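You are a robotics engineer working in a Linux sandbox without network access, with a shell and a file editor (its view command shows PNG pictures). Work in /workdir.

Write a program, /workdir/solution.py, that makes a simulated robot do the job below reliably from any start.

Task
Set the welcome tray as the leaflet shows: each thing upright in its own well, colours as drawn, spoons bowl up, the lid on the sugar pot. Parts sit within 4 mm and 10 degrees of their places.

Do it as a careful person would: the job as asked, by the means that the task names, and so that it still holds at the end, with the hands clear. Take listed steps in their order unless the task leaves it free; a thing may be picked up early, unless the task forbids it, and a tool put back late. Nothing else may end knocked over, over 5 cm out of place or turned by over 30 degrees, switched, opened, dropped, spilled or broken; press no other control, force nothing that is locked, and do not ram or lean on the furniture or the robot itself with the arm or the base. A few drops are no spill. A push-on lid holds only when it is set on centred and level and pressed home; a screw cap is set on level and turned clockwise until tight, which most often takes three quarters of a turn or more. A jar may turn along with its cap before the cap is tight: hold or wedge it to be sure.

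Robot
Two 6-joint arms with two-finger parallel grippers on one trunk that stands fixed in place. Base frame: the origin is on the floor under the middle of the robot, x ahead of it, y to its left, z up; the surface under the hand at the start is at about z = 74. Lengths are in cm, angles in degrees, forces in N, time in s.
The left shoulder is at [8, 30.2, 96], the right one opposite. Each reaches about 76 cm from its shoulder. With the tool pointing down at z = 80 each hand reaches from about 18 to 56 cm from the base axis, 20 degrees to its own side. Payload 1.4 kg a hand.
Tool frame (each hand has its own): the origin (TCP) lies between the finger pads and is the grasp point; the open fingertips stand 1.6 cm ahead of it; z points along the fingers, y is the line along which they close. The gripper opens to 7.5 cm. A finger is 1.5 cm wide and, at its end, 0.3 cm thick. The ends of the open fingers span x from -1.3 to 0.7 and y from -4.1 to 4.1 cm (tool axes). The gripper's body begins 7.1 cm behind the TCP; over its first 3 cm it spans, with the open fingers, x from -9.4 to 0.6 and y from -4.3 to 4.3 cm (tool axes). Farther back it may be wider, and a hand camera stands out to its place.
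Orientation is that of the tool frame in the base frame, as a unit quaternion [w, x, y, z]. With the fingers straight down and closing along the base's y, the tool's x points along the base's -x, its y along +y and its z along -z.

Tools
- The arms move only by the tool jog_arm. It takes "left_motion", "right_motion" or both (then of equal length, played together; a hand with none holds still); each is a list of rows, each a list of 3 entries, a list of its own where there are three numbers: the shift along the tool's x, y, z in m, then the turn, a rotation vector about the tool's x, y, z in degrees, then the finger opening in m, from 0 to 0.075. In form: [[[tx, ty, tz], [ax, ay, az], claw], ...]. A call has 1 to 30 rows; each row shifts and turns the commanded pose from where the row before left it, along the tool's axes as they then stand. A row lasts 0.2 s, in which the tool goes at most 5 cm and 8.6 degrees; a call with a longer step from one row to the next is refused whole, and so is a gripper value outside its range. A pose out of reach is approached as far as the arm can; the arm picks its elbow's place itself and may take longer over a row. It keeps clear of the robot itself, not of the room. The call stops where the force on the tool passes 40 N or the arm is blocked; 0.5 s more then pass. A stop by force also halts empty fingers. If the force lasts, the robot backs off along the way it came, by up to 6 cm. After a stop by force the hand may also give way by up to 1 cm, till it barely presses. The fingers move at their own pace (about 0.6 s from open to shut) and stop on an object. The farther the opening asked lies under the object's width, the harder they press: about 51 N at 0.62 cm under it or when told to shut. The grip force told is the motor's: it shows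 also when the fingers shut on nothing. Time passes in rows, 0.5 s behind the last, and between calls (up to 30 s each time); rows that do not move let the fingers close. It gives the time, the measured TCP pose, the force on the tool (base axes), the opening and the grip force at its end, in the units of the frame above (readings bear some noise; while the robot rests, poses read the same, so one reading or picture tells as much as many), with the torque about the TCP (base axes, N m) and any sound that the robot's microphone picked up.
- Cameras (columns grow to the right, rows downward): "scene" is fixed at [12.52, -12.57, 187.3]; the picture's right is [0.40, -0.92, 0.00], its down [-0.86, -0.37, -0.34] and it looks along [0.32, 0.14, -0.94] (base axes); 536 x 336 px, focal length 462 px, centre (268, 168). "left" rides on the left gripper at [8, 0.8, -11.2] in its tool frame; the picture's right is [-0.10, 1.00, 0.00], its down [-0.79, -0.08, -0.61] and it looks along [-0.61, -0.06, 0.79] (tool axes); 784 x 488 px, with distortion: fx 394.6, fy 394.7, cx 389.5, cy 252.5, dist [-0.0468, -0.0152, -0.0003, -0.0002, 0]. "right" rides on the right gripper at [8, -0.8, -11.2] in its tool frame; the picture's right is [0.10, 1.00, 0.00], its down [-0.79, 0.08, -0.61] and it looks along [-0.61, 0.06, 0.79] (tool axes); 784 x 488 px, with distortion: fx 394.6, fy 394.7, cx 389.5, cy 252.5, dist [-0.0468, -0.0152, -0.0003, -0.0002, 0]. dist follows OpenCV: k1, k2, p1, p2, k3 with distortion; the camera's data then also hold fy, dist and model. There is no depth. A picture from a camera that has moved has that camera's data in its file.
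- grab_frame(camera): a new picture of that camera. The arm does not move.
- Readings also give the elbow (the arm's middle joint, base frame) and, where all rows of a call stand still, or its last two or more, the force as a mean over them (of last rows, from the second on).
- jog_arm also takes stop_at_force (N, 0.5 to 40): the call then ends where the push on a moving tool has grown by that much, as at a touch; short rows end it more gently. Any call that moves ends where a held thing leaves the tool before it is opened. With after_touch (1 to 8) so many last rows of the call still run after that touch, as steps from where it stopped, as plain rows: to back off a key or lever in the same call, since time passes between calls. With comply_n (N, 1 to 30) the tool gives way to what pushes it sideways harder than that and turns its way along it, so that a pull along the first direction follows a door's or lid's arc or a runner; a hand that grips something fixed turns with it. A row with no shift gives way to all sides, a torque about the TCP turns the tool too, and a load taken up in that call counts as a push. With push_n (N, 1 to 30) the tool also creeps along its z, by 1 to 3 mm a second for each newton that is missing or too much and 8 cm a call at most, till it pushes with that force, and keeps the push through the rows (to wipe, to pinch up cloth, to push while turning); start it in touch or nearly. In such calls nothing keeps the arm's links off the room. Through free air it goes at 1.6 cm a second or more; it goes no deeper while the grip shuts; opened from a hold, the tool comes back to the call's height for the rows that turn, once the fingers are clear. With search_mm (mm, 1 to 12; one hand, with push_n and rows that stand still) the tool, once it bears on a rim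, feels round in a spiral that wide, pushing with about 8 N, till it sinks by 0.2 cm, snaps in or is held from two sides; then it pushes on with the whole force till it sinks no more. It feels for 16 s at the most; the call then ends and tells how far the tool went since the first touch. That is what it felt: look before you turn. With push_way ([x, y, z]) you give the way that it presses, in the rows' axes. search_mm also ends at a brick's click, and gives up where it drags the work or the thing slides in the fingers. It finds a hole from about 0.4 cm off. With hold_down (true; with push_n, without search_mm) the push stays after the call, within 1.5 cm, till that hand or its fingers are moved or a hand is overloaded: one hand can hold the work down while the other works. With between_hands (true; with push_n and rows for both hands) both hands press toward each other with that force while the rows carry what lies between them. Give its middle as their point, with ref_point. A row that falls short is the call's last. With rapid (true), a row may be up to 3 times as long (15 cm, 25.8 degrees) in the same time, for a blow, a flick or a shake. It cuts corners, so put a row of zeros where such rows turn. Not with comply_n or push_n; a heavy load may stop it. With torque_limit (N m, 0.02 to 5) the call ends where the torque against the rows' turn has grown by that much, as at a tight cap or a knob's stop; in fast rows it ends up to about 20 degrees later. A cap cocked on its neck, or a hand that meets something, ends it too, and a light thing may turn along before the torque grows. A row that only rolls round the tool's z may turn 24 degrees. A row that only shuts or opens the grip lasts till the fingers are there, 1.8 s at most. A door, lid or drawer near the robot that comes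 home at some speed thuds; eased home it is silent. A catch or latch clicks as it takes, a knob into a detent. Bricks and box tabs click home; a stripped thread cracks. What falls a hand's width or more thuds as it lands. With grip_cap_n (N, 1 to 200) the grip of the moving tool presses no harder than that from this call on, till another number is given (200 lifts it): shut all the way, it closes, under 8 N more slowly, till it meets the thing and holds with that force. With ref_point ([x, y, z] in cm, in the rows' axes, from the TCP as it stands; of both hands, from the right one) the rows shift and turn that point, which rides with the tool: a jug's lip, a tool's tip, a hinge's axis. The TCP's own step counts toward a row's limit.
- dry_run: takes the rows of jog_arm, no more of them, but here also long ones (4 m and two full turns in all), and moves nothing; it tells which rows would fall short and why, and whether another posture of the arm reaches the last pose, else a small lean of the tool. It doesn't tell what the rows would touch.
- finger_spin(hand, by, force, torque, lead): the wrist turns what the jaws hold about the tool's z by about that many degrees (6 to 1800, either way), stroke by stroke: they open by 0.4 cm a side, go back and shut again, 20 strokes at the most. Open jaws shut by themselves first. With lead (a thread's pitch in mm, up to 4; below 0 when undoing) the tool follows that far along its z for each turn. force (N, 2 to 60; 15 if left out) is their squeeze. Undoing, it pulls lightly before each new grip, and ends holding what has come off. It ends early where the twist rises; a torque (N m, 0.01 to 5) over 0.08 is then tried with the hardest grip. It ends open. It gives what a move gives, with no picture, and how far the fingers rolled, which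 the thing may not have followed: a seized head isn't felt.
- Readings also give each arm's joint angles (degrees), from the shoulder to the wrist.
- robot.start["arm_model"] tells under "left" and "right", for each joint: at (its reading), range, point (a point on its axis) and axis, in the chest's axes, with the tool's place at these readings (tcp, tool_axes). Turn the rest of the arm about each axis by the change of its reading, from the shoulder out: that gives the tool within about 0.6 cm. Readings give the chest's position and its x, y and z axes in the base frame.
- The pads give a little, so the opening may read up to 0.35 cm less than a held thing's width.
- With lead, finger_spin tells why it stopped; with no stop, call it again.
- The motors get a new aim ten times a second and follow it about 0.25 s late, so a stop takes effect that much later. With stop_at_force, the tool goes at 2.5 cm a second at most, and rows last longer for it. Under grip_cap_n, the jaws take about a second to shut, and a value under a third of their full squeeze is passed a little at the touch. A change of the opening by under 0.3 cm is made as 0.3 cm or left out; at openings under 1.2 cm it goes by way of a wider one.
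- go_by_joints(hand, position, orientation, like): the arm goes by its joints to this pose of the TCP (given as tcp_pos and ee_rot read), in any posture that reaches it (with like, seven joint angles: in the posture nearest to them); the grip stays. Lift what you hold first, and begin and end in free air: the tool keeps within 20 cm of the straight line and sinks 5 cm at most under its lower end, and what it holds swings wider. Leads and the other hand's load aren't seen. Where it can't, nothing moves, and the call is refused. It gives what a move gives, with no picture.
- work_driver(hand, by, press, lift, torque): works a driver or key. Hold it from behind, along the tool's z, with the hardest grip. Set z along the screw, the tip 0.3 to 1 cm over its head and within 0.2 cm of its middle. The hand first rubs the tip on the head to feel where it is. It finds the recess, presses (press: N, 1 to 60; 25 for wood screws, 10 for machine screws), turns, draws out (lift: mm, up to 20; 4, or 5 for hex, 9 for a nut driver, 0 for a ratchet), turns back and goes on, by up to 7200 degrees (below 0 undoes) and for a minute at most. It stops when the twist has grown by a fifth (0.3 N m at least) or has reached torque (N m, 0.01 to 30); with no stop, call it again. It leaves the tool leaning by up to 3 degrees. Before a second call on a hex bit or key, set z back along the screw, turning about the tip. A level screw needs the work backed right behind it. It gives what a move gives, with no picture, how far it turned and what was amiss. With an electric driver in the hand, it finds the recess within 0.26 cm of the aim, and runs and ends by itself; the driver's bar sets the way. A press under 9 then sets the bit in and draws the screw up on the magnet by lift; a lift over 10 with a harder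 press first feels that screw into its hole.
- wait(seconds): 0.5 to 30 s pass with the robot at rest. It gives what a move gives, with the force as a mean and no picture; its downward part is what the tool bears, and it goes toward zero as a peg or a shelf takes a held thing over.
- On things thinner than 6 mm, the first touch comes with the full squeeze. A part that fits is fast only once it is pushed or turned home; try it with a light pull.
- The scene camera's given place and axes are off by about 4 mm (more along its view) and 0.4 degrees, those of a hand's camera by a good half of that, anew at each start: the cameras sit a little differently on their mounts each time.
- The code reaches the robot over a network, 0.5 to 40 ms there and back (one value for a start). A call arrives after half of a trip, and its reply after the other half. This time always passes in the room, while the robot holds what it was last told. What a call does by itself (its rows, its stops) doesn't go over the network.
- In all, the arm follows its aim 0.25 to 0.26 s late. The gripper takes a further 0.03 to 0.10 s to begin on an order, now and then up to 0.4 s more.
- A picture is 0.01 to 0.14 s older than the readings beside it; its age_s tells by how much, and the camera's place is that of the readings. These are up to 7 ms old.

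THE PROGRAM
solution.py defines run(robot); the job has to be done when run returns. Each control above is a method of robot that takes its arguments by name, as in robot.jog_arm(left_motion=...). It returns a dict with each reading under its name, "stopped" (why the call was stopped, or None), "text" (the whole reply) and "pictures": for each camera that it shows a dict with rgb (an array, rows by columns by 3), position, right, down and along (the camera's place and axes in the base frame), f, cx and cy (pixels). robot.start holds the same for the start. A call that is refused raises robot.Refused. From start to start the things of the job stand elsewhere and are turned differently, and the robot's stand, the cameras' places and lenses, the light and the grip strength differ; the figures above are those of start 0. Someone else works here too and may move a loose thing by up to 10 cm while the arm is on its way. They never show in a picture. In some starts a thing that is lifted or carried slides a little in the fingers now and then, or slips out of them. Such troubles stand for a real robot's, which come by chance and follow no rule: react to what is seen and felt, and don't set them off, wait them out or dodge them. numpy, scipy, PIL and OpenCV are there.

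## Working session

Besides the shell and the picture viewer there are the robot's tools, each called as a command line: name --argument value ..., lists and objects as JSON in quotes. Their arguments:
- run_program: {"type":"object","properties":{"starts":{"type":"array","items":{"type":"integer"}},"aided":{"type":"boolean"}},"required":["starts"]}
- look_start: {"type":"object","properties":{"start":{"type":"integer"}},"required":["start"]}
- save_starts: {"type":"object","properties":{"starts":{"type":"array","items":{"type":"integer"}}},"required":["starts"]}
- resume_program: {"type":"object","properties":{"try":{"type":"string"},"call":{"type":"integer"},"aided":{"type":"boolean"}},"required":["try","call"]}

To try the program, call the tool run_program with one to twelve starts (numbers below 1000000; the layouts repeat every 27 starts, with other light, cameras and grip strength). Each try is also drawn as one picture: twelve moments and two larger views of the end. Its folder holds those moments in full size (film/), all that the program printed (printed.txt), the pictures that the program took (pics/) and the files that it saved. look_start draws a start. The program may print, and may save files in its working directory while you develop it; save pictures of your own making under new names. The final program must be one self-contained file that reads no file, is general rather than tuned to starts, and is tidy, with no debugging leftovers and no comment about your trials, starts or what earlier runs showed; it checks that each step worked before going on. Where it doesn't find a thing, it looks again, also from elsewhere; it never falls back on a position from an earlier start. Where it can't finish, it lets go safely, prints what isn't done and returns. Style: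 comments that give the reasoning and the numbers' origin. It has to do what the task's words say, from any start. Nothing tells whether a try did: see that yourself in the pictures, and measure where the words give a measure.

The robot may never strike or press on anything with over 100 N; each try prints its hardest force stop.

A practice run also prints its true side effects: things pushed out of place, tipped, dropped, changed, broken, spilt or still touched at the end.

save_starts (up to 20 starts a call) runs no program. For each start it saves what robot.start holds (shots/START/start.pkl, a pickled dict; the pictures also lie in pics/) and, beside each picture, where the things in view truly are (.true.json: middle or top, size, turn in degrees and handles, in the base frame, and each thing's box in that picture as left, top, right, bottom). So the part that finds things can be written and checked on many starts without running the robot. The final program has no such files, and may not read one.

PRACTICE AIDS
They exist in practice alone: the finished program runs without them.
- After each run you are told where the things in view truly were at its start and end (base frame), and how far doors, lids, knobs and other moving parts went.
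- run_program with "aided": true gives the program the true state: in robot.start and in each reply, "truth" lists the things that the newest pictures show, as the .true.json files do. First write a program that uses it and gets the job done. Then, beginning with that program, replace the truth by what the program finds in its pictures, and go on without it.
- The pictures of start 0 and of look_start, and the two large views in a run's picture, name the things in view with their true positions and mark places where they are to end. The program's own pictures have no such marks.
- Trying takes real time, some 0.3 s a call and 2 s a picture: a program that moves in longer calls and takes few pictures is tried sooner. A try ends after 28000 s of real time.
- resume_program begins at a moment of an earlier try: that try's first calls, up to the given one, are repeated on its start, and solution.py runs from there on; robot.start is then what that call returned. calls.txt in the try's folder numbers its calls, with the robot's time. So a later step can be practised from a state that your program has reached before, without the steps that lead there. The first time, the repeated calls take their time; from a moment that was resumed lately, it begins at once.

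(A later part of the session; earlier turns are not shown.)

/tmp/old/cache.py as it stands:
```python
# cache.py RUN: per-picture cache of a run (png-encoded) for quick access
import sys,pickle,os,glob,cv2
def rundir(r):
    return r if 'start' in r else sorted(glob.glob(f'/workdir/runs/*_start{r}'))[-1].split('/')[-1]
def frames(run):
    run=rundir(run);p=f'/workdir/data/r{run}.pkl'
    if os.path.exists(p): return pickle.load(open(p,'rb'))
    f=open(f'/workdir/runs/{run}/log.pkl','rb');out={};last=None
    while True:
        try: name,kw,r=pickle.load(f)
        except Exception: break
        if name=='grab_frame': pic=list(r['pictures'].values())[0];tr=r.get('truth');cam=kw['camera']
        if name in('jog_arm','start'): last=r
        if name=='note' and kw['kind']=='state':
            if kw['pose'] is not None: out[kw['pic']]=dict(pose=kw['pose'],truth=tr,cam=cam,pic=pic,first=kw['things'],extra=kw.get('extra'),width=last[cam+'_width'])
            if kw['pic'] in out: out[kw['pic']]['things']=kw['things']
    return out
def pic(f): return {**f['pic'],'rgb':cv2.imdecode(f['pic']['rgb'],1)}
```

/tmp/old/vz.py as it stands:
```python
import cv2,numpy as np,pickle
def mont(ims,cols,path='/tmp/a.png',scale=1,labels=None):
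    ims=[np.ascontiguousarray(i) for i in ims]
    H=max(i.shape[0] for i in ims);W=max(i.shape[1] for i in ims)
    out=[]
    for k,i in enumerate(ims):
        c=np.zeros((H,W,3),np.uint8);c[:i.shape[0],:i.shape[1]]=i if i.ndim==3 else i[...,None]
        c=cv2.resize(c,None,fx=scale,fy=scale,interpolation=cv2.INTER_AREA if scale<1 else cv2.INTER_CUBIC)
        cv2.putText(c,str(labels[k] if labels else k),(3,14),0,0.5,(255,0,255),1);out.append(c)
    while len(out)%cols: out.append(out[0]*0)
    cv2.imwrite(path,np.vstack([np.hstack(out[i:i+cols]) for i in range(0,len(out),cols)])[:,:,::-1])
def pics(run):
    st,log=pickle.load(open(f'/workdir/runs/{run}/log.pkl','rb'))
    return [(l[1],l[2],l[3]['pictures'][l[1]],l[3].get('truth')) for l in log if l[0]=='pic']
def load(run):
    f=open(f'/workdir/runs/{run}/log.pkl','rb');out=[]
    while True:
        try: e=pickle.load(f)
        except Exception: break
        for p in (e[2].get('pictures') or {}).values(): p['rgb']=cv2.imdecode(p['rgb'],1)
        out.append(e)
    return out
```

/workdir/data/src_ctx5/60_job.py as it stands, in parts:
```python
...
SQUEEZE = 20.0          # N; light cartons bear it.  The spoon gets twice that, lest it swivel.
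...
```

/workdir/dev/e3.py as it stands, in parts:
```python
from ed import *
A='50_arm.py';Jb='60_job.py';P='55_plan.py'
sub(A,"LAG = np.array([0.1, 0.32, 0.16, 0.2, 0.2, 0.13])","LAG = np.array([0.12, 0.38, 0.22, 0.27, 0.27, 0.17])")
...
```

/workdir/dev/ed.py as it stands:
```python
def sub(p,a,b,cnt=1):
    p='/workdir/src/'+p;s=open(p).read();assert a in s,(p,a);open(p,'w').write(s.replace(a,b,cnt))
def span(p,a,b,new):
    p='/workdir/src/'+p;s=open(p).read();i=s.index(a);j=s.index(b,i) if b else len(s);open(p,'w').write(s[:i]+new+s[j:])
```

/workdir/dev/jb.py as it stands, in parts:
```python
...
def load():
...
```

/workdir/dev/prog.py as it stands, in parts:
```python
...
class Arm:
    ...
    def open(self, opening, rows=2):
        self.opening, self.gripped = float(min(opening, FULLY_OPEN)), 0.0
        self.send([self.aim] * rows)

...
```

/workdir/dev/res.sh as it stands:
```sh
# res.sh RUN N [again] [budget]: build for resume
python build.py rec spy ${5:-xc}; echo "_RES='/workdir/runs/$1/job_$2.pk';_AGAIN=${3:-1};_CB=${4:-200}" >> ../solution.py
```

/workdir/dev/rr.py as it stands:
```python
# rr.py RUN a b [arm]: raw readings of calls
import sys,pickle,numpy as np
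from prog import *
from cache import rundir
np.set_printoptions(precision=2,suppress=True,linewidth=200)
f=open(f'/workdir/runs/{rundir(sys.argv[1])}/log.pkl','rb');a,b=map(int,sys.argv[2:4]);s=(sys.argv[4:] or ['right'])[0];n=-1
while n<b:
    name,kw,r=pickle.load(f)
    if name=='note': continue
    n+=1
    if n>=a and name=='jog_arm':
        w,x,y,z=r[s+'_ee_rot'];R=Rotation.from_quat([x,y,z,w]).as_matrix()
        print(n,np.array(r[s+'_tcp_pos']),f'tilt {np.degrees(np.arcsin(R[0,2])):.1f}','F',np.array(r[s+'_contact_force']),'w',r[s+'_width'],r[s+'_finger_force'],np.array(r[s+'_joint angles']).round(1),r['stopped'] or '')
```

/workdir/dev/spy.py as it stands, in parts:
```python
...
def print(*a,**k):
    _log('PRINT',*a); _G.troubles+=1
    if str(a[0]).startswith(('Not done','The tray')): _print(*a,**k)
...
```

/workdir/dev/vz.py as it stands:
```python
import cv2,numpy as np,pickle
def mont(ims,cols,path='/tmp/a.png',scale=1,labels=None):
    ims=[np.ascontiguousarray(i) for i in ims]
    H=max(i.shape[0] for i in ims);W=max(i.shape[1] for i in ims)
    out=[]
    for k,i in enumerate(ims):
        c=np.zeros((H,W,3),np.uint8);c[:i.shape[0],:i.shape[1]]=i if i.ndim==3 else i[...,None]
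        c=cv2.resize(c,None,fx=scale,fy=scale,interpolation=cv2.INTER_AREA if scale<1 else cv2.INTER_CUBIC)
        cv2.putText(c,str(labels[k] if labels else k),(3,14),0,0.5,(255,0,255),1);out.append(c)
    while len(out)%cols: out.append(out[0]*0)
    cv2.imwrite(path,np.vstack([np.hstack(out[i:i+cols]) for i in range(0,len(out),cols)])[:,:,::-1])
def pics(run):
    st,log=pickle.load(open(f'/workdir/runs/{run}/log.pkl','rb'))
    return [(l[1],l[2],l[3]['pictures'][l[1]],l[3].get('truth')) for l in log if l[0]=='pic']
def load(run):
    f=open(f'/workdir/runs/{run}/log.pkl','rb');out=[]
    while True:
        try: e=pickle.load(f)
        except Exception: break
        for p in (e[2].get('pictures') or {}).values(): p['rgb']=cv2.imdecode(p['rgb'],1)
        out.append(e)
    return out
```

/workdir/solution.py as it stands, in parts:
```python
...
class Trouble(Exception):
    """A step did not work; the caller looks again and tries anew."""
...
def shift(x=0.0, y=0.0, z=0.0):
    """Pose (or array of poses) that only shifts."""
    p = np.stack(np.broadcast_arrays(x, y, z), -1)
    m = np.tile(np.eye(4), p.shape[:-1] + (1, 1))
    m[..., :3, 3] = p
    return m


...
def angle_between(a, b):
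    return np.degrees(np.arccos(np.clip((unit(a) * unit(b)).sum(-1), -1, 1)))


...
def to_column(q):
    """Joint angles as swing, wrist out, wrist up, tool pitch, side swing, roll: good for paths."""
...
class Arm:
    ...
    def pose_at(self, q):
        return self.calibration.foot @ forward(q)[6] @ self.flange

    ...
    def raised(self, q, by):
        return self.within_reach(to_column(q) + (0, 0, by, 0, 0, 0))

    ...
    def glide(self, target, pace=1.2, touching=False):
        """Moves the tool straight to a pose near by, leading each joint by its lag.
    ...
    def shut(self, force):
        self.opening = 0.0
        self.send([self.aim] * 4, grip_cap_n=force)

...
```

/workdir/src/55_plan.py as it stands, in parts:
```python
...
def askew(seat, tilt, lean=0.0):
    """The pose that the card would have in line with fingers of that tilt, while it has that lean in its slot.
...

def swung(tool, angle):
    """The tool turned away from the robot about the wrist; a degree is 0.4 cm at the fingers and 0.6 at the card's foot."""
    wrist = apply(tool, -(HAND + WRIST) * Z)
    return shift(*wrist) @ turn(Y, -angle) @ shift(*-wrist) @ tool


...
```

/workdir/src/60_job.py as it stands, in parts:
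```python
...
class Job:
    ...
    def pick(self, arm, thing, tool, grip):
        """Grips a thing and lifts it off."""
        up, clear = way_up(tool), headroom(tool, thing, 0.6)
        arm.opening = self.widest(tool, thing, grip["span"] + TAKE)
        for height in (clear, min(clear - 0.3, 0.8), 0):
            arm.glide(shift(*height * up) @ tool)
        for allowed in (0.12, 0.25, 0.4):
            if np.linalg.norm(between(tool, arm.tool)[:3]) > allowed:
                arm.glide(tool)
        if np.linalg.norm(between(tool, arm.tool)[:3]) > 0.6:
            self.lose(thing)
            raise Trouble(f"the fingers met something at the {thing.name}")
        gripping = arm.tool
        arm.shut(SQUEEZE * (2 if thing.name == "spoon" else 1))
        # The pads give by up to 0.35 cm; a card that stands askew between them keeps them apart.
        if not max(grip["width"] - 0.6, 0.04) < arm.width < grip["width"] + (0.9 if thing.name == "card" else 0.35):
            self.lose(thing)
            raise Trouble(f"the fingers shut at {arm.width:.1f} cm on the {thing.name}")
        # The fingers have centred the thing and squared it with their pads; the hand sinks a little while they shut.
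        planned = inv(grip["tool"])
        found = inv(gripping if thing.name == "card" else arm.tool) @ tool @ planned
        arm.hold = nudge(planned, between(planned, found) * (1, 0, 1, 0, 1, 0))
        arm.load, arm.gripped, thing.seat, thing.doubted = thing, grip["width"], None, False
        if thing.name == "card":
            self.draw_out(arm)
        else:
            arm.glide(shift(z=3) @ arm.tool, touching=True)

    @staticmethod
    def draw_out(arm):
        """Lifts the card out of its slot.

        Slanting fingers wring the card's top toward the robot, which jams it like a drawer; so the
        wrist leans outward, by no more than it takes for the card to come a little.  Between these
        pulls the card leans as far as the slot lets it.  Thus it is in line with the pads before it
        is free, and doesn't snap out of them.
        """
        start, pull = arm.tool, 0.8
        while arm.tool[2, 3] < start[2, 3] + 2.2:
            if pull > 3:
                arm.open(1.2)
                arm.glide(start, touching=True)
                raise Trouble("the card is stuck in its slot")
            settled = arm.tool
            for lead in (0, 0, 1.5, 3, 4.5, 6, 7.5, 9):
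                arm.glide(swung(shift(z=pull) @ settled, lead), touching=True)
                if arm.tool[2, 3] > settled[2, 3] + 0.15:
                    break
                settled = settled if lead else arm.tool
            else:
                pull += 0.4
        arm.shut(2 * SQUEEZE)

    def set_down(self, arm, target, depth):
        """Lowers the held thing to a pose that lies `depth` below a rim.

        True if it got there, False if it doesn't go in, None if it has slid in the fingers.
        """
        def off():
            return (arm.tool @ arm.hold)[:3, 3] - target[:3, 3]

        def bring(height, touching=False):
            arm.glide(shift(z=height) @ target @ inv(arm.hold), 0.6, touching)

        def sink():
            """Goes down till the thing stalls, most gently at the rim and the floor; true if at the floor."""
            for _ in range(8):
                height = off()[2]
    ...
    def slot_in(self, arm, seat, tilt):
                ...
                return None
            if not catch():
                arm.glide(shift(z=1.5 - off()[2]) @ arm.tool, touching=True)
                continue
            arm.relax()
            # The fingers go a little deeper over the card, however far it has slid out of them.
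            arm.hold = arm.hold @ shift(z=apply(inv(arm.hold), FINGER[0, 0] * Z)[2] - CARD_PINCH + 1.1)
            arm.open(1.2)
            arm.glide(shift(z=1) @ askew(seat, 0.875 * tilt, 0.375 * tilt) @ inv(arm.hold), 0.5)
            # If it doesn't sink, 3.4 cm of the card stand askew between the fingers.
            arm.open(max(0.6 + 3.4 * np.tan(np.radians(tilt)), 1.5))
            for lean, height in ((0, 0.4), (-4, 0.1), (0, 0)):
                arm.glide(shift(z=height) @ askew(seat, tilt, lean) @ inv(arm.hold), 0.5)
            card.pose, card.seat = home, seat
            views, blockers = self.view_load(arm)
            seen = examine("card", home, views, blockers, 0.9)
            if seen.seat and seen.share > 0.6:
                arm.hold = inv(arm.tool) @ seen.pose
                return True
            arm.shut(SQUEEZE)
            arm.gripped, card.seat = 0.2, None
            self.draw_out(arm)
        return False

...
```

```bash
cd /workdir; sed -n 95,197p src/10_geometry.py; sed -n 110,179p src/20_world.py; python - <<'E'
import pickle
s=pickle.load(open('/workdir/shots/0/start.pkl','rb'))
for j in s['arm_model']['right']['joints'] if 'joints' in s['arm_model']['right'] else s['arm_model']['right'].items(): print(j)
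E
```

```text
    """All combinations of the given values, one row each."""
    return np.stack([a.ravel() for a in np.meshgrid(*axes, indexing="ij")], -1).astype(float)


class Solid:
    """A convex body, given by its corners."""

    def __init__(self, corners, colour=None):
        self.corners = np.asarray(corners, float)
        self.hull = ConvexHull(self.corners)
        self.planes = np.unique(self.hull.equations.round(5), axis=0)
        self.colour = colour

    def depth(self, points):
        """How far points lie inside; outside, it is no less than minus their distance."""
        return -(points @ self.planes[:, :3].T + self.planes[:, 3]).max(-1)

    def hides(self, pose, eye, points, grow=0.0):
        """Which points lie behind this body, seen from the eye."""
        back = inv(pose)
        eye, rays = apply(back, eye), (points - eye) @ back[:3, :3].T
        slope = rays @ self.planes[:, :3].T
        room = grow - self.planes[:, :3] @ eye - self.planes[:, 3]
        with np.errstate(divide="ignore", invalid="ignore"):
            reach = room / slope
        enter = np.where(slope < 0, reach, 0).max(1)
        leave = np.where(slope >= 0, reach, 1).min(1)
        return (enter < leave) & (enter < 1)


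def block(x, y, z, colour=None):
    return Solid(grid(x, y, z), colour)


def lathe(profile, colour=None):
    """A round body from (radius, height) pairs; 32 sides stay within 0.15 mm of a circle."""
    a = np.linspace(0, 2 * np.pi, 32, endpoint=False)
    return Solid(np.vstack([np.c_[r * np.cos(a), r * np.sin(a), np.full(32, z)] for r, z in profile]), colour)


# -------------------------------------------------------------------------------- kinematics
# Link lengths and ranges are those of robot.start["arm_model"].  The joints are counted here
# the same way for both arms: swing (to the left), shoulder, elbow, wrist pitch, wrist side
# swing (to the left) and roll; with all of them at zero the tool points straight ahead.

SIDE = {"left": 1, "right": -1}
UPPER_ARM, FOREARM, ELBOW_OFFSET, WRIST, HAND, CRANK = 26.4, 24.5, 6.0, 7.4, 16.63, 4.4
REACH = UPPER_ARM + np.hypot(FOREARM, ELBOW_OFFSET)
# The elbow is kept 21 degrees from straight (which is at -76): there a few millimetres of
# reach make several degrees, also at the wrist, which therefore keeps 3 degrees from its stop.
JOINT_LOW = np.array([-125.0, -85, -55, -88, -85, -118])
JOINT_HIGH = np.array([125.0, 116, 84, 85, 85, 118])
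TOOL_AT_ZERO = shift(HAND, 0, -CRANK) @ turn(Y, 90)


def forward(q):
    """Frames of the six joints and the tool, in the frame of the arm's foot."""
    q = np.moveaxis(np.asarray(q, float), -1, 0)
    frames = [turn(Z, q[0])]
    for offset, axis, angle in (((2, 0, 0), Y, q[1]), ((0, 0, UPPER_ARM), Y, q[2]),
                                ((FOREARM, 0, ELBOW_OFFSET), Y, q[3]), ((WRIST, 0, 0), Z, q[4]),
                                ((0, 0, 0), X, q[5])):
        frames.append(frames[-1] @ shift(*offset) @ turn(axis, angle))
    return frames + [frames[-1] @ TOOL_AT_ZERO]


def bend_arm(out, up):
    """Shoulder and elbow angles that bring the wrist so far out and up; NaN beyond reach."""
    lower = REACH - UPPER_ARM
    with np.errstate(invalid="ignore"):
        bend = np.arccos((out ** 2 + up ** 2 - UPPER_ARM ** 2 - lower ** 2) / (2 * UPPER_ARM * lower))
    shoulder = np.arctan2(out, up) - np.arctan2(lower * np.sin(bend), UPPER_ARM + lower * np.cos(bend))
    return np.degrees(shoulder), np.degrees(bend + np.arctan2(ELBOW_OFFSET, FOREARM)) - 90


def inverse(tool):
    """Joint angles for tool poses in the frame of the arm's foot; NaN beyond reach."""
    x, z = tool[..., :3, 0], tool[..., :3, 2]
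    w = tool[..., :3, 3] - HAND * z - CRANK * x
    swing = np.arctan2(w[..., 1], w[..., 0])
    out = np.stack([np.cos(swing), np.sin(swing), 0 * swing], -1)
    pitch = np.arctan2(-z[..., 2], (z * out).sum(-1))
    side = np.arcsin(np.clip((z * np.cross(Z, out)).sum(-1), -1, 1))
    shoulder, elbow = bend_arm((w * out).sum(-1) - 2 - WRIST * np.cos(pitch), w[..., 2] + WRIST * np.sin(pitch))
    unrolled = -np.sin(pitch)[..., None] * out - np.cos(pitch)[..., None] * Z
    roll = np.arctan2((x * np.cross(z, unrolled)).sum(-1), (x * unrolled).sum(-1))
    swing, pitch, side, roll = np.degrees([swing, pitch, side, roll])
    return np.stack([swing, shoulder, elbow, pitch - shoulder - elbow, side, roll], -1)


def to_column(q):
    """Joint angles as swing, wrist out, wrist up, tool pitch, side swing, roll: good for paths."""
    q = np.moveaxis(np.asarray(q, float), -1, 0)
    a, b = np.radians(q[1]), np.radians(q[1] + q[2])
    out = UPPER_ARM * np.sin(a) + FOREARM * np.cos(b) + ELBOW_OFFSET * np.sin(b)
    up = UPPER_ARM * np.cos(a) - FOREARM * np.sin(b) + ELBOW_OFFSET * np.cos(b)
    return np.stack([q[0], out, up, q[1] + q[2] + q[3], q[4], q[5]], -1)


def from_column(c):
    c = np.moveaxis(np.asarray(c, float), -1, 0)
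    shoulder, elbow = bend_arm(c[1], c[2])
    return np.stack([c[0], shoulder, elbow, c[3] - shoulder - elbow, c[4], c[5]], -1)
FINGER = np.array([(1.6, -0.4, 0.3), (0.0, -1.75, 0.5), (-1.45, -2.7, 0.7), (-3.2, -3.8, 1.45), (-4.4, -6.3, 2.1),
                   (-5.0, -9.6, 2.4), (-6.5, -9.6, 2.7)])
FINGER_FRONT = 0.7
FULLY_OPEN = 7.5
# Its silhouette in its own hand's camera: x, distance from the pad's face, z.
FINGER_OUTLINE = np.array([(-3.76, 0, -3.2), (-1.72, 0, 0.02), (-0.46, 0, 1.4), (0.6, 0, 1.42), (0.6, 0.28, 1.42),
                           (0.75, 0.66, -1.45), (0.75, 1.56, -3.6)])


def finger_pieces(width):
    """The corners of convex pieces that make up both fingers."""
    return [np.array([(x, side * (width / 2 + y), z) for z, back, thick in FINGER[k:k + 2]
                      for x in (back, FINGER_FRONT) for y in (0, thick)])
            for side in (1, -1) for k in range(len(FINGER) - 1)]


def shut_hand():
    """Balls (x, y, z, radius, finger) that cover the hand: points on the fingers, larger ones behind."""
    balls = []
    for z in (1.6, 0.8, 0.0, -0.7, -1.45, -2.3, -3.2, -4.4, -5.0):
        back, thick = (np.interp(-z, -FINGER[:, 0], FINGER[:, k]) for k in (1, 2))
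        for x in np.linspace(back, FINGER_FRONT, int(np.ceil((FINGER_FRONT - back) / 1.7)) + 1):
            balls += [(x, side * y, z, 0, side) for side in (1, -1) for y in (0, thick)]
    balls += [(x, y, -7.5, 1.2, 0) for x in (-8.6, -6, -3, -0.4) for y in (-3.6, -1.2, 1.2, 3.6)]      # slide rail
    balls += [(-8.3, 0, -9.6, 1.9, 0)] + [(-CRANK, 0, z, 3.0, 0) for z in (-11, -14, -17)]            # motors
    balls += [(x, 0, -12, 0.9, 0) for x in (0, 1.5, 3, 4.5, 6)]                                        # camera rod
    balls += [(8.3, y, -12, 1.8, 0) for y in (-0.8, 0.8)]                                              # camera
    return np.array(balls, float)


SHUT_HAND = shut_hand()


def hand_balls(width):
    """The hand's balls (x, y, z, radius) at an opening, or at each of an array of openings."""
    return SHUT_HAND[:, :4] + np.asarray(width)[..., None, None] / 2 * SHUT_HAND[:, 4:] * (0, 1, 0, 0)


class Obstacles:
    """The room as upright prisms with rounded corners, so that straight up is always free."""

    def __init__(self, prisms):
        """A prism is x, y, heading, half length, half width, rounding radius, top."""
        self.prisms = np.array(prisms, float).reshape(-1, 7)

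    def distance(self, points):
        """From each point to the nearest prism or the leaflet, up to 5 cm; negative inside."""
        flat = points.reshape(-1, 3).astype(np.float32)
        near = np.maximum(-(flat @ LEAFLET[:3] + LEAFLET[3]),
                          np.maximum(LEAFLET_SPAN[0] - flat[:, 1], flat[:, 1] - LEAFLET_SPAN[1]))
        near = np.minimum(near, flat[:, 2] - TABLE_Z)
        for x, y, heading, a, b, radius, top in self.prisms.tolist():
            size = np.hypot(a, b) + radius + 5
            i = np.nonzero((flat[:, 2] < top + 5) & (abs(flat[:, 0] - x) < size) & (abs(flat[:, 1] - y) < size))[0]
            dx, dy, dz = (flat[i] - np.float32([x, y, top])).T
            c, s = np.cos(np.radians(heading)), np.sin(np.radians(heading))
            u, v = abs(c * dx + s * dy) - a, abs(c * dy - s * dx) - b
            side = np.hypot(np.maximum(u, 0), np.maximum(v, 0)) + np.minimum(np.maximum(u, v), 0) - radius
            gap = np.hypot(np.maximum(side, 0), np.maximum(dz, 0)) + np.minimum(np.maximum(side, dz), 0)
            near[i] = np.minimum(near[i], gap)
        return np.minimum(near, 5).reshape(points.shape[:-1])

    def clearance(self, poses, balls):
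        """The least room (up to 2 cm or more) around balls that ride on each of the poses."""
        return (self.distance(apply(poses, balls[..., :3])) - balls[..., 3]).min(-1)


def prism(xs, ys, top, frame=np.eye(4)):
    x, y, _ = apply(frame, np.array([np.mean(xs), np.mean(ys), 0]))
    return (x, y, np.degrees(np.arctan2(frame[1, 0], frame[0, 0])), np.ptp(xs) / 2, np.ptp(ys) / 2, 0, top)
('at', [45.88, 20.59, 0.0, 81.72, 77.43, 89.63, 45.68])
('range', [[-148.0, 173.0], [-88.0, 118.0], [0.0, 0.0], [2.0, 175.0], [-88.0, 88.0], [2.0, 178.0], [-118.0, 118.0]])
('point', [[6.0, -30.0, -4.09], [7.39, -28.56, 0.0], [7.39, -28.56, 0.0], [13.85, -21.9, 24.71], [31.41, -3.8, 25.35], [34.18, -0.94, 17.97], [31.43, -3.75, 14.42]])
('axis', [[0.0, 0.0, 1.0], [-0.7179, 0.6962, 0.0], [0.0, 0.0, 0.0], [-0.7179, 0.6962, 0.0], [-0.7179, 0.6962, 0.0], [-0.6962, -0.7179, -0.0046], [-0.0015, 0.0079, -1.0]])
('slides', [False, False, False, False, False, False, False])
('tcp', [27.01, -3.66, 1.33])
('tool_axes', [[-1.0, -0.0034, 0.0015], [-0.0034, 1.0, 0.0079], [-0.0015, 0.0079, -1.0]])
```

```bash
cd /workdir/dev; export OMP_NUM_THREADS=1; awk '$1>=386' ../runs/035_start17/log.txt | grep -v " cc aim" | sed 's/  */ /g' | cut -c1-150; python rr.py 17 386 396; K=$(awk '$1>=386' ../runs/035_start17/log.txt | grep " pic" | awk '{printf "%s:card:9 ",$3}'); python ov.py 035_start17 $(for k in $K; do echo -n "-$k "; done | cut -d' ' -f1-3)
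```

```text
 387 glide [ 1.96 0.19 -0.6 ] miss [-1.29 -0.27 0.54] 3.0 [14.03 1.53 78.14]
 388 glide [ 1.97 0.27 -0.86] miss [-1.45 -0.17 0.77] 3.0 [14.57 1.58 78.05]
 389 glide [ 0.77 0.17 -0.84] miss [-0.8 -0.19 0.79] 2.2 [14.67 1.58 78.08]
 390 pic 63 right 68/0.33 d0.02,0.02 92/0.45 d0.07,0.07 112/0.53 d0.15,0.51
 391 pic 64 left 113/0.28 d0.01,0.03 158/0.39 d0.07,0.13 167/0.40 d0.89,0.16
 391 slotfit [-0.01 -0.03 0.01 -0.07 4.76 -0.68] card s0.57
 392 shut (20.0,) 0.0 42.2
 393 PRINT card: the card slipped out of the fingers
 397 ABORT
 397 END cpu 86
386 [61.49 -6.08 86.77] tilt 27.8 F [-1.9 -1.7 -0.2] w 2.92 0.0 [ 26.9  55.8   0.   54.4  37.7  88.9 -67.8] 
387 [62.17 -6.16 86.7 ] tilt 29.0 F [-5.3 -0.4  5.5] w 2.91 0.1 [ 27.   57.2   0.   52.3  37.8  90.5 -68.4] 
388 [62.7  -6.1  86.61] tilt 29.1 F [-13.8  -3.7   5.3] w 2.89 0.1 [ 26.8  59.2   0.   48.7  39.5  90.6 -68.6] 
389 [62.68 -6.08 86.64] tilt 30.0 F [-5.3  0.3  6.9] w 2.91 0.1 [ 26.9  58.    0.   51.4  37.1  90.9 -68.6] 
392 [63.46 -5.95 87.42] tilt 31.9 F [-7.4 -2.1  4.6] w 0.0 42.2 [ 26.8  57.7   0.   51.4  35.3  91.  -69.2] 
393 [64.02 -5.76 88.  ] tilt 32.9 F [-1.8  0.  -0.2] w 0.0 41.3 [ 26.6  57.9   0.   50.3  34.8  90.7 -69.7] 
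395 [64.04 -5.77 88.01] tilt 32.9 F [-1.4 -1.   0.2] w 0.0 41.3 [ 26.6  57.9   0.   50.3  34.8  90.7 -69.7] 
396 [64.15 -5.72 88.15] tilt 33.3 F [-2.1 -0.5 -0.1] w 1.21 0.0 [ 26.6  57.9   0.   50.2  34.4  90.8 -69.7] 
```

View /tmp/a.png

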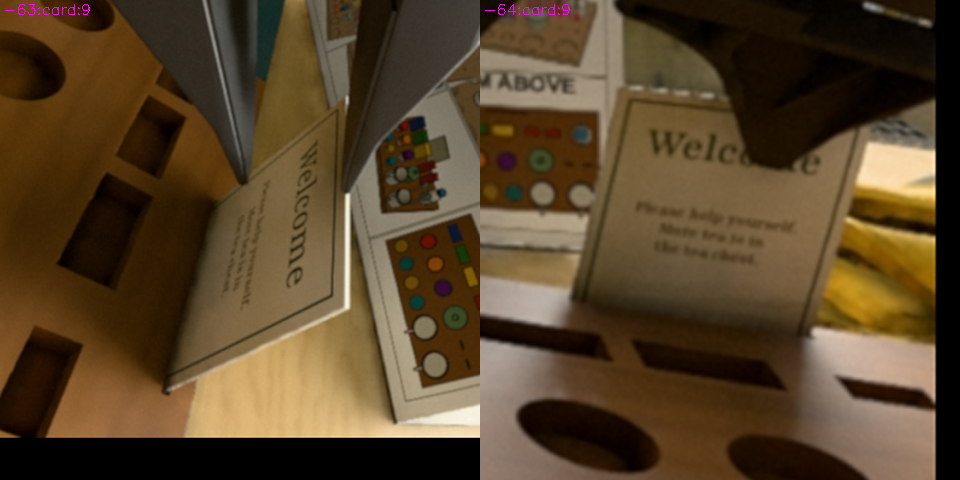

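```bash
cd /workdir/dev; export OMP_NUM_THREADS=1; awk '$1>=365 && $1<=386' ../runs/035_start17/log.txt | grep  "pic" | sed 's/  */ /g' | cut -c1-150; python ov.py 035_start17 62 64
```

```text
 367 pic 59 right 295/0.92 d0.07,0.05
 368 pic 60 left 344/0.85 d0.15,0.09
 381 pic 61 right 277/0.91 d0.08,0.10
 382 pic 62 left 310/0.85 d0.02,0.03
```

View /tmp/a.png

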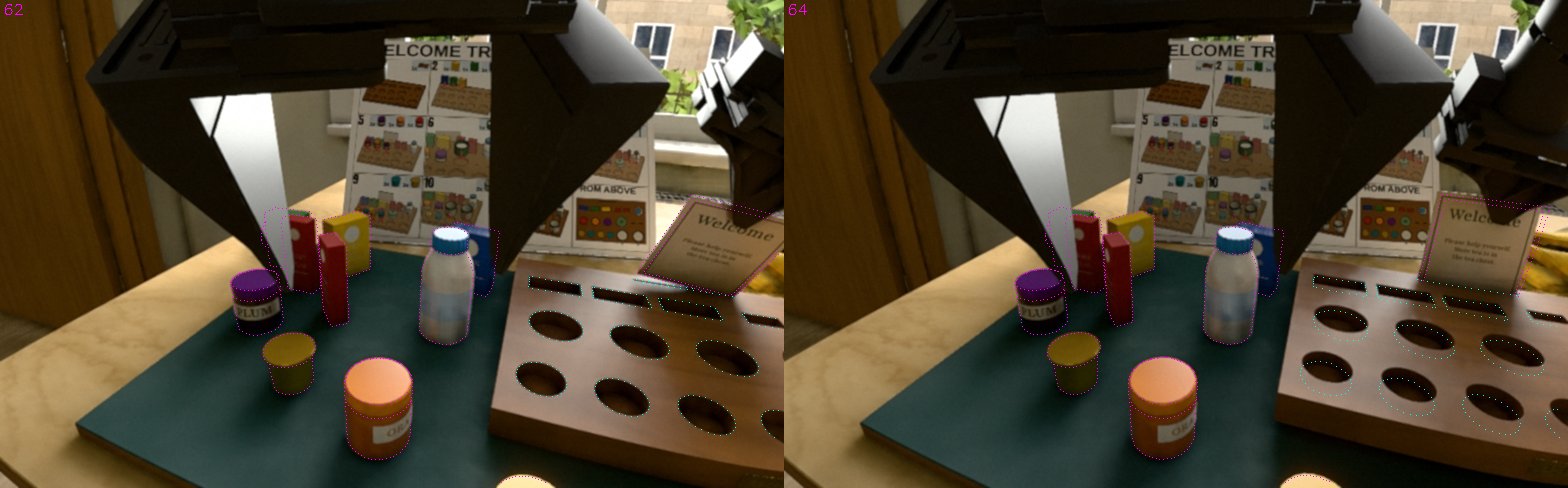

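```bash
cd /workdir/dev; export OMP_NUM_THREADS=1; cat > /tmp/e1.py <<'E'
from ed import *
span('60_job.py','''    @staticmethod
    def draw_out''','''    def set_down''','''    @staticmethod
    def draw_out(arm):
        """Lifts the lightly gripped card out of its slot.

        Slanting fingers wring the card's top toward the robot, which jams it like a drawer; so the
        wrist leans outward, by no more than it takes for the card to come a little.  Between these
        pulls the card leans as far as the slot lets it.  Thus it is in line with the pads before it
        is free, and doesn't snap out of them.
        """
        joints, start, pull = arm.joints, arm.tool, 0.5

        def haul(by, tilt):
            tool = arm.pose_at(arm.raised(joints, (to_column(arm.joints) - to_column(joints))[2] + by))
            arm.glide(swung(tool, tilt - tilt_of(tool)), touching=True)

        while arm.tool[2, 3] < start[2, 3] + 2.2:
            if pull > 3:
                arm.open(1.2)
                arm.glide(start, touching=True)
                raise Trouble("the card is stuck in its slot")
            if arm.width > 0.22:
                haul(0.3, tilt_of(arm.tool) - 2)
            settled = arm.tool
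            for lead in np.arange(0, 11, 1.5):
                haul(pull, tilt_of(settled) + lead)
                if arm.tool[2, 3] > settled[2, 3] + 0.15:
                    break
            else:
                pull += 0.3
        arm.shut(2 * SQUEEZE)

''')
sub('55_plan.py','''def swung(tool''','''def tilt_of(tool):
    """By how much the fingers point away from the robot."""
    return 90 - angle_between(tool[:3, 2], X)


def swung(tool''')
sub('60_job.py','''arm.shut(SQUEEZE * (2 if thing.name == "spoon" else 1))''','''arm.shut(SQUEEZE * {"spoon": 2, "card": 0.45}.get(thing.name, 1))''')
sub('60_job.py','''            arm.shut(SQUEEZE)
            arm.gripped, card.seat''','''            arm.shut(0.45 * SQUEEZE)
            arm.gripped, card.seat''')
sub('60_job.py','arm.glide(shift(z=1) @ askew(seat, 0.875','arm.glide(shift(z=0.3) @ askew(seat, 0.875')
sub('60_job.py','((0, 0.4), (-4, 0.1), (0, 0))','((0, 0.2), (-4, 0.1), (0, 0))')
E
PYTHONPATH=.:$PYTHONPATH python /tmp/e1.py; ls ../runs/035_start17/*.pk ../runs/035_start24/*.pk; bash res.sh 035_start17 $(ls ../runs/035_start17/ | grep -o 'job_[0-9]*' | head -1 | cut -c5-) 1 260; tail -1 ../solution.py
```

```text
../runs/035_start17/job_84.pk
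../runs/035_start24/job_84.pk
_RES='/workdir/runs/035_start17/job_84.pk';_AGAIN=1;_CB=260
```

resume_program --try "035_start17" --call 84 --aided true

```text
start 17: the program ran to its end; ended at 2174 s after 1104 calls; force stops 0; side effects: none; picture: runs/036_start17/film.png
truly, at the start (base frame, cm): blue tea carton middle [60.1, 15.0, 78.4], turned 81.0 degrees; green tea carton middle [57.5, 35.1, 78.4], turned 94.0 degrees; yellow tea carton middle [58.4, 28.3, 78.4], turned 151.0 degrees; shortbread packet middle [53.5, 31.0, 79.0], turned -90.0 degrees; shortbread packet middle [50.1, 25.5, 79.0], turned -136.0 degrees; small milk bottle middle [51.4, 15.6, 79.8], turned 124.0 degrees; mini red jam jar middle [63.1, 40.1, 76.0], turned 0.0 degrees; mini orange jam jar middle [39.5, 16.9, 77.4], turned -5.0 degrees; mini purple jam jar middle [46.7, 31.2, 77.4], turned -61.0 degrees; gold coffee capsule middle [41.5, 24.4, 76.7], turned -85.0 degrees; teal coffee capsule middle [29.5, 0.8, 75.5], turned 76.0 degrees; gold coffee capsule middle [35.6, 7.9, 76.7], turned -37.0 degrees; teal coffee capsule middle [35.5, -13.7, 76.7], turned 10.0 degrees; blue rimmed cup middle [31.4, -30.2, 77.9], turned 59.0 degrees; coffee spoon middle [62.4, -30.2, 80.9], turned -90.0 degrees; blue rimmed cup middle [36.3, -44.4, 78.1], turned 93.0 degrees
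truly, at the end (base frame, cm): blue tea carton middle [60.1, 15.0, 78.4], turned 81.0 degrees; green tea carton middle [57.5, 35.1, 78.4], turned 94.0 degrees; yellow tea carton middle [58.4, 28.3, 78.4], turned 151.0 degrees; shortbread packet middle [53.5, 31.0, 79.0], turned -90.0 degrees; shortbread packet middle [50.1, 25.5, 79.0], turned -136.0 degrees; small milk bottle middle [51.4, 15.6, 79.8], turned 124.0 degrees; mini red jam jar middle [63.1, 40.1, 76.0], turned 0.0 degrees; mini orange jam jar middle [39.5, 16.9, 77.4], turned -5.0 degrees; mini purple jam jar middle [46.7, 31.2, 77.4], turned -61.0 degrees; gold coffee capsule middle [41.5, 24.4, 76.7], turned -85.0 degrees; teal coffee capsule middle [29.5, 0.8, 75.5], turned 76.0 degrees; gold coffee capsule middle [35.6, 7.9, 76.7], turned -37.0 degrees; teal coffee capsule middle [35.5, -13.7, 76.7], turned 10.0 degrees; blue rimmed cup middle [30.8, -30.2, 77.7], turned 58.0 degrees; blue rimmed cup middle [36.2, -44.4, 78.1], turned 93.0 degrees; sugar pot lid middle [54.2, -45.5, 76.5], turned -126.0 degrees
aborted
```

```bash
cd /workdir/dev; export OMP_NUM_THREADS=1; python cs.py 17 | cut -c1-700; python rr.py 17 11 45
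```

```text
88 PICK lean 12 [ -16. 58. -41. 56. 17. -105.] S9:0.53,12 0.8 0.9 0.9 0.8 0.8 1.0 1.0 1.0 1.0 1.0 1.0 1.1 1.3 1.3 1.2 1.3 1.2 1.4 1.6 1.4 1.5 1.5 1.7 1.6 1.6 1.8 1.7 1.8 2.0 1.9 2.2 2.4 2.8 3.0 3.5 S40:0.12,30
   139 PUT 1.6 lean 34: [s0.79 dz0.12] see(0.23,0.62,1.19) 0.49/-0.07 0.55/0.02 0.43/0.12 0.58/-0.04 0.21/0.07 0.42/-0.02 -0.19/-0.05 -0.03/-0.38 -0.02/-0.44 0.10/-0.36 0.07/-0.27 0.05/-0.35 [s0.81 dz-0.54] see(-0.25,-0.00,0.14) F F F F
      slotfit [ 0.04 0.08 -0.12 0.12 3.95 -0.01] card s0.88
      DOWN True [ 0.04 0.08 -0.12]
      confirm card True card c-0.38 s0.91 d0.09 [10.59 2.1 80.97]
177 PICK lean -15 [ 17. 64. -46. 47. 8. 106.] S9:0.65,27 0.8 0.9 1.0 1.0 1.0 1.0 1.0 1.0 1.0 0.8 0.9 0.9 1.0 0.8 1.0 1.0 1.1 1.1 1.1 1.2 1.4 1.1 1.3 1.1 1.3 1.3 1.2 1.3 1.2 1.4 1.4 1.3 1.4 2.6 3.4 S40:0.14,31
   228 PUT 1.6 lean 24: [s0.89 dz0.02] see(0.70,0.22,1.19) 0.35/-0.38 0.33/-0.48 0.18/-0.49 0.25/-0.57 0.15/-0.48 0.22/-0.56 0.10/-0.54 0.25/-0.61 -0.02/-0.28 0.22/-0.51 0.20/-0.57 -0.10/-0.37 0.17/-0.52 -0.14/-0.24 0.19/-0.35 -0.23/-0.18 0.12/0.12 -0.24/-0.27 0.22/-0.35 -0.50/-0.12 -0.23/0.10 -1.02/-0.10 -0.72/0.10 [s0.9 dz-0.04] see(0.56,0.25,1.48) 0.28/-0.36 0.29/-0.57 0.31/-0.60 0.17/-0.52 0.26/-0.59 0.18/-0.49 0.24/-0.59 0.01/-0.53 0.23/-0.59 -0.08/-0.16 -0.02/-0.07 -0.86/-0.16 -0.73/-0.06 -0.57/-0.02 [s0.91 dz0.09] see(0.66,0.23,1.72) 0.33/-0.47 0.38/-0.62 0.29/-0.59 0.39/-0.65 0.20/-0.50 0.34/-0.66 0.20/-0.64 0.33/-0.65 0.15/-0.66 0.37/-0.60 0.04/-0.70 0.34/-0.67 0.02/-0.55 0.36/-0.55
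      DOWN False [-0.87 -1.06 3.49]
      PRINT the card does not go down there
   455 PUT 1.6 lean 26: [s0.84 dz0.25] see(0.42,0.45,1.15) 0.40/-0.50 0.51/-0.75 0.55/-0.75 0.36/-0.77 0.49/-0.83 0.32/-0.78 0.47/-0.84 0.33/-0.76 0.46/-0.84 0.22/-0.87 0.45/-0.86 0.19/-0.88 0.42/-0.82 0.10/-0.66 0.43/-0.75 0.11/-0.86 0.52/-0.74 0.03/-0.70 0.40/-0.74 0.05/-0.67 0.44/-0.73 0.04/-0.66 0.47/-0.65 -0.01/-0.71 0.22/-0.26 -1.15/-0.36 -0.97/-0.26 -0.79/-0.25 -0.82/0.23 [s0.86 dz-0.31] see(0.34,0.25,1.82) 0.47/-0.05 0.51/-0.05 0.13/-0.26 0.29/-0.53 0.30/-0.56 0.29/-0.51 0.37/-0.16 0.31/-0.45 0.32/-0.49 [s0.9 dz0.0] see(0.31,-0.03,-0.50) [s0.92 dz-0.02] see(0.48,0.58,1.42) 0.54/0.01 0.56/0.04 0.11/-0.16 0.26/-0.50 0.32/-0.52 0.33/-0.49 0.47/-0.05 0.39/-0.13 [s0.87 dz0.02] see(0.56,0.
      DOWN False [-1.02 -1.24 3.08]
      PRINT the card does not go down there
   643 PUT 1.6 lean 26: [s0.88 dz-0.3] see(0.12,0.63,1.43) 0.44/-0.08 0.43/-0.04 0.14/-0.24 0.31/-0.49 0.35/-0.51 0.38/-0.28 0.39/-0.24 0.40/-0.40 [s0.95 dz-0.05] see(0.27,-0.11,-0.50) [s0.91 dz0.01] see(0.26,0.29,1.02) 0.40/-0.09 0.42/-0.12 0.11/-0.32 0.31/-0.55 0.34/-0.56 0.33/-0.49 0.36/-0.46 0.30/-0.51 [s0.94 dz-0.07] see(0.23,-0.15,-0.49) [s0.88 dz0.08] see(0.20,0.40,1.33) 0.65/0.02 0.63/0.01 0.13/-0.33 0.29/-0.47 0.27/-0.49 0.30/-0.33 0.34/-0.51 [s0.92 dz-0.04] see(0.30,-0.18,-0.49) [s0.91 dz0.07] see(0.42,0.37,1.50) 0.52/-0.05 0.11/-0.30 0.25/-0.60 0.32/-0.59 0.31/-0.49 0.31/-0.49 0.29/-0.64 [s0.96 dz-0.16] see(0.22,-0.18,-0.48) [s0.92 dz0.23] see(0.53,0.43,1.31) 0.46/-0.15 0.45/-0.19
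      DOWN False [ 0.27 -0.24 3.22]
      PRINT the card does not go down there
   790 PUT 1.6 lean 24: [s0.92 dz0.12] see(0.32,0.87,1.30) 0.32/-0.13 0.34/-0.49 0.37/-0.50 0.12/-0.54 0.27/-0.54 0.05/-0.49 0.21/-0.55 0.02/-0.51 0.19/-0.55 0.02/-0.58 0.18/-0.59 -0.05/-0.56 0.20/-0.53 -0.08/-0.57 0.25/-0.51 -0.15/-0.60 0.25/-0.48 -0.16/-0.57 0.28/-0.47 -0.24/-0.42 0.17/-0.48 -0.20/-0.55 0.22/-0.47 -0.24/-0.55 0.18/-0.47 -0.36/-0.52 0.11/-0.47 -0.39/-0.53 0.05/0.01 -1.57/-0.12 -1.49/0.02 [s0.89 dz0.01] see(0.59,-0.06,1.35) 0.48/-0.04 0.48/-0.04 0.06/-0.27 0.29/-0.55 0.27/-0.61 0.26/-0.58 0.33/-0.22 0.28/-0.54 0.29/-0.57 [s0.9 dz0.49] see(0.48,-0.00,-1.10) [s0.88 dz-0.44] see(0.18,0.29,1.65) 0.36/-0.21 0.39/-0.19 0.09/-0.40 0.23/-0.63 0.33/-0.65 0.30/-0.55 0.33/-0.42 0.28/-0
      DOWN False [ 0.53 -0.13 3.55]
      PRINT the card does not go down there
   968 PUT 1.6 lean 23: [s0.91 dz-0.09] see(0.26,0.66,1.44) 0.48/-0.10 0.48/-0.12 0.03/-0.34 0.22/-0.64 0.26/-0.67 0.25/-0.29 0.22/-0.31 0.32/-0.42 [s0.93 dz-0.04] see(0.26,-0.15,-0.45) [s0.89 dz0.0] see(0.55,0.29,1.71) 0.40/-0.22 0.43/-0.17 0.15/-0.55 0.32/-0.64 0.30/-0.57 0.26/-0.60 0.29/-0.62 [s0.9 dz0.41] see(0.43,-0.06,-1.06) [s0.82 dz-0.01] see(0.25,0.34,1.27) 0.35/-0.78 0.44/-0.97 0.30/-1.00 0.46/-1.02 0.24/-0.99 0.41/-1.05 0.16/-1.00 0.36/-0.96 0.15/-0.91 0.36/-1.02 0.07/-1.05 0.38/-0.99 0.05/-1.09 0.42/-0.89 -0.02/-1.04 0.38/-0.96 -0.03/-1.07 0.32/-0.96 -0.09/-1.04 0.31/-0.98 -0.10/-1.03 0.36/-0.95 -0.24/-0.65 -0.17/-0.42 -1.59/-0.56 -1.38/-0.55 -1.41/-0.40 -1.47/-0.39 [s0.89 dz-0.4
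      DOWN False [-1.26 -1.04 3.03]
      PRINT the card does not go down there
   1143 PUT 1.6 lean 22: [s0.82 dz-0.05] see(0.36,0.41,1.08) 0.48/-0.07 0.47/-0.11 -0.03/-0.16 0.17/-0.60 0.18/-0.61 0.19/-0.37 0.21/-0.18 0.27/-0.21 [s0.87 dz-0.27] see(0.48,0.04,2.04) 0.33/0.14 0.35/0.14 -0.02/-0.27 0.17/-0.37 0.15/-0.29 0.13/-0.24 0.08/-0.43 [s0.96 dz0.06] see(0.14,-0.16,-0.51) F F F F
      slotfit [-0.03 -0.05 0.02 -0.12 3.4 -0.84] card s0.82
      DOWN True [-0.03 -0.05 0.02]
      confirm card True card c-0.41 s0.79 d0.04 [10.58 1.96 81.06]
11 [ 61.41 -44.37  87.57] tilt 20.9 F [ 3.1 -2.1 -0.2] w 3.04 0.1 [ -16.    55.     0.    50.    58.    70.9 -106.7] 
12 [ 62.   -44.36  86.78] tilt 21.1 F [-2.4 -0.1 -0.6] w 3.04 0.2 [ -15.9   56.8    0.    48.5   57.4   70.6 -106.7] 
13 [ 62.25 -44.42  85.77] tilt 21.2 F [ 1.5 -0.6  0.2] w 3.04 0.2 [ -15.8   57.8    0.    48.9   55.9   71.  -106.3] 
14 [ 62.32 -44.36  86.11] tilt 21.3 F [-5.3  0.7 -1.5] w 3.04 0.0 [ -15.7   57.8    0.    48.2   56.5   71.  -106.3] 
15 [ 61.73 -44.42  86.12] tilt 20.1 F [ 0.5 -0.2  0.3] w 0.53 12.5 [ -15.8   57.4    0.    48.5   57.7   71.4 -106. ] 
16 [ 61.64 -44.58  86.1 ] tilt 20.0 F [ 4.7 -0.2  1.1] w 0.53 12.1 [ -15.9   57.5    0.    48.2   58.1   71.5 -106.1] 
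17 [ 61.67 -44.54  86.13] tilt 19.9 F [-5.   2.4  0.2] w 0.53 11.6 [ -15.9   57.7    0.    47.8   58.4   71.4 -106. ] 
18 [ 61.72 -44.38  86.17] tilt 19.9 F [-1.8  1.   0. ] w 0.53 12.2 [ -15.7   57.8    0.    47.6   58.5   71.4 -105.8] 
19 [ 61.74 -44.39  86.18] tilt 20.3 F [-1.3 -0.4 -0.1] w 0.54 12.2 [ -15.8   57.3    0.    48.6   57.5   71.4 -105.5] 
20 [ 61.78 -44.32  86.19] tilt 20.4 F [-2.   0.6  0.5] w 0.54 12.7 [ -15.7   57.3    0.    48.5   57.5   71.3 -105.3] 
21 [ 61.92 -44.34  86.36] tilt 20.9 F [-3.9  0.7  0.2] w 0.56 11.2 [ -15.8   57.2    0.    48.4   57.2   70.9 -104.8] 
22 [ 61.58 -44.55  86.24] tilt 19.6 F [ 4.2 -1.1  1.3] w 0.53 8.7 [ -16.    57.9    0.    47.1   59.1   71.3 -106.2] 
23 [ 61.63 -44.48  86.29] tilt 19.9 F [ 2.8 -0.7 -0.3] w 0.53 8.9 [ -15.9   57.7    0.    47.5   58.8   71.3 -106.2] 
24 [ 61.67 -44.43  86.31] tilt 19.8 F [-2.8  0.6 -1.8] w 0.53 8.9 [ -15.9   57.9    0.    47.    59.1   71.2 -105.9] 
25 [ 61.68 -44.47  86.34] tilt 20.0 F [ 4.2 -0.3 -1.3] w 0.53 8.8 [ -15.9   57.7    0.    47.3   58.8   71.2 -105.7] 
26 [ 61.77 -44.33  86.43] tilt 20.4 F [ 5.5 -1.8  1.4] w 0.53 9.4 [ -15.8   57.4    0.    47.8   58.2   71.1 -105.2] 
27 [ 61.9  -44.33  86.52] tilt 21.1 F [-5.7  0.4 -1.7] w 0.56 11.2 [ -15.8   57.     0.    48.6   57.2   70.9 -105. ] 
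28 [ 62.26 -44.33  86.69] tilt 21.8 F [-2.9 -0.1 -1.2] w 0.61 11.8 [ -15.8   56.9    0.    48.6   56.3   70.7 -104.8] 
29 [ 61.48 -44.46  86.54] tilt 19.7 F [ 2.3 -0.7  1.5] w 0.46 9.1 [ -15.9   57.5    0.    47.2   59.5   71.3 -105.8] 
30 [ 61.44 -44.35  86.52] tilt 19.3 F [-11.4   4.3  -4. ] w 0.46 8.8 [ -15.8   57.7    0.    46.7   60.    71.4 -105.8] 
31 [ 61.49 -44.3   86.58] tilt 19.3 F [-10.9   3.2  -3.1] w 0.44 7.8 [ -15.8   58.1    0.    45.8   60.7   71.3 -105.7] 
32 [ 61.55 -44.32  86.65] tilt 19.8 F [ 2.1 -1.4  0. ] w 0.46 8.6 [ -15.8   57.3    0.    47.3   59.4   71.2 -105.6] 
33 [ 61.76 -44.34  86.83] tilt 20.6 F [-4.2  1.5 -2.1] w 0.49 10.9 [ -15.8   57.1    0.    47.5   58.7   71.  -105.3] 
34 [ 61.93 -44.4   87.02] tilt 21.1 F [-2.6 -0.4 -0.7] w 0.53 12.5 [ -15.9   57.     0.    47.4   58.3   70.7 -105. ] 
35 [ 61.28 -44.51  86.72] tilt 19.2 F [ 0.2  0.4 -0.7] w 0.42 7.0 [ -16.    57.5    0.    46.6   60.6   71.4 -106.3] 
36 [ 61.29 -44.44  86.74] tilt 18.9 F [-2.2  0.5 -0.5] w 0.42 6.3 [ -15.9   57.9    0.    45.8   61.3   71.5 -106.1] 
37 [ 61.33 -44.39  86.81] tilt 19.1 F [-2.4  0.2 -2.7] w 0.42 6.8 [ -15.9   57.8    0.    45.8   61.2   71.4 -105.9] 
38 [ 61.47 -44.34  86.92] tilt 19.3 F [-8.8  2.6 -2.7] w 0.42 7.3 [ -15.8   57.9    0.    45.4   61.2   71.3 -105.5] 
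39 [ 60.71 -44.55  86.98] tilt 17.9 F [-9.   2.3 -2.1] w 0.31 7.3 [ -16.1   57.4    0.    45.8   62.7   71.9 -106.3] 
40 [ 60.71 -44.47  87.02] tilt 17.9 F [-2.1  1.2 -1.4] w 0.31 6.9 [ -16.    57.4    0.    45.6   63.    71.9 -106.3] 
41 [ 60.77 -44.41  87.05] tilt 17.7 F [-3.   0.3  0.3] w 0.31 6.1 [ -15.9   57.7    0.    45.    63.4   71.8 -106. ] 
42 [ 60.58 -44.51  87.06] tilt 17.4 F [ 3.5 -0.5 -0.1] w 0.29 6.2 [ -16.    57.5    0.    45.3   63.6   72.1 -106.4] 
43 [ 60.59 -44.46  87.08] tilt 17.2 F [ 1.2 -0.6  0.1] w 0.27 6.0 [ -16.    58.     0.    44.3   64.4   72.  -106.4] 
44 [ 60.58 -44.4   87.29] tilt 17.2 F [-1.7 -0.1 -2. ] w 0.27 5.4 [ -16.    57.9    0.    44.    64.7   72.  -106.3] 
45 [ 59.76 -44.55  87.21] tilt 15.4 F [-9.2  3.4 -2. ] w 0.17 7.6 [ -16.1   57.9    0.    43.7   66.9   72.6 -106.8] 
```

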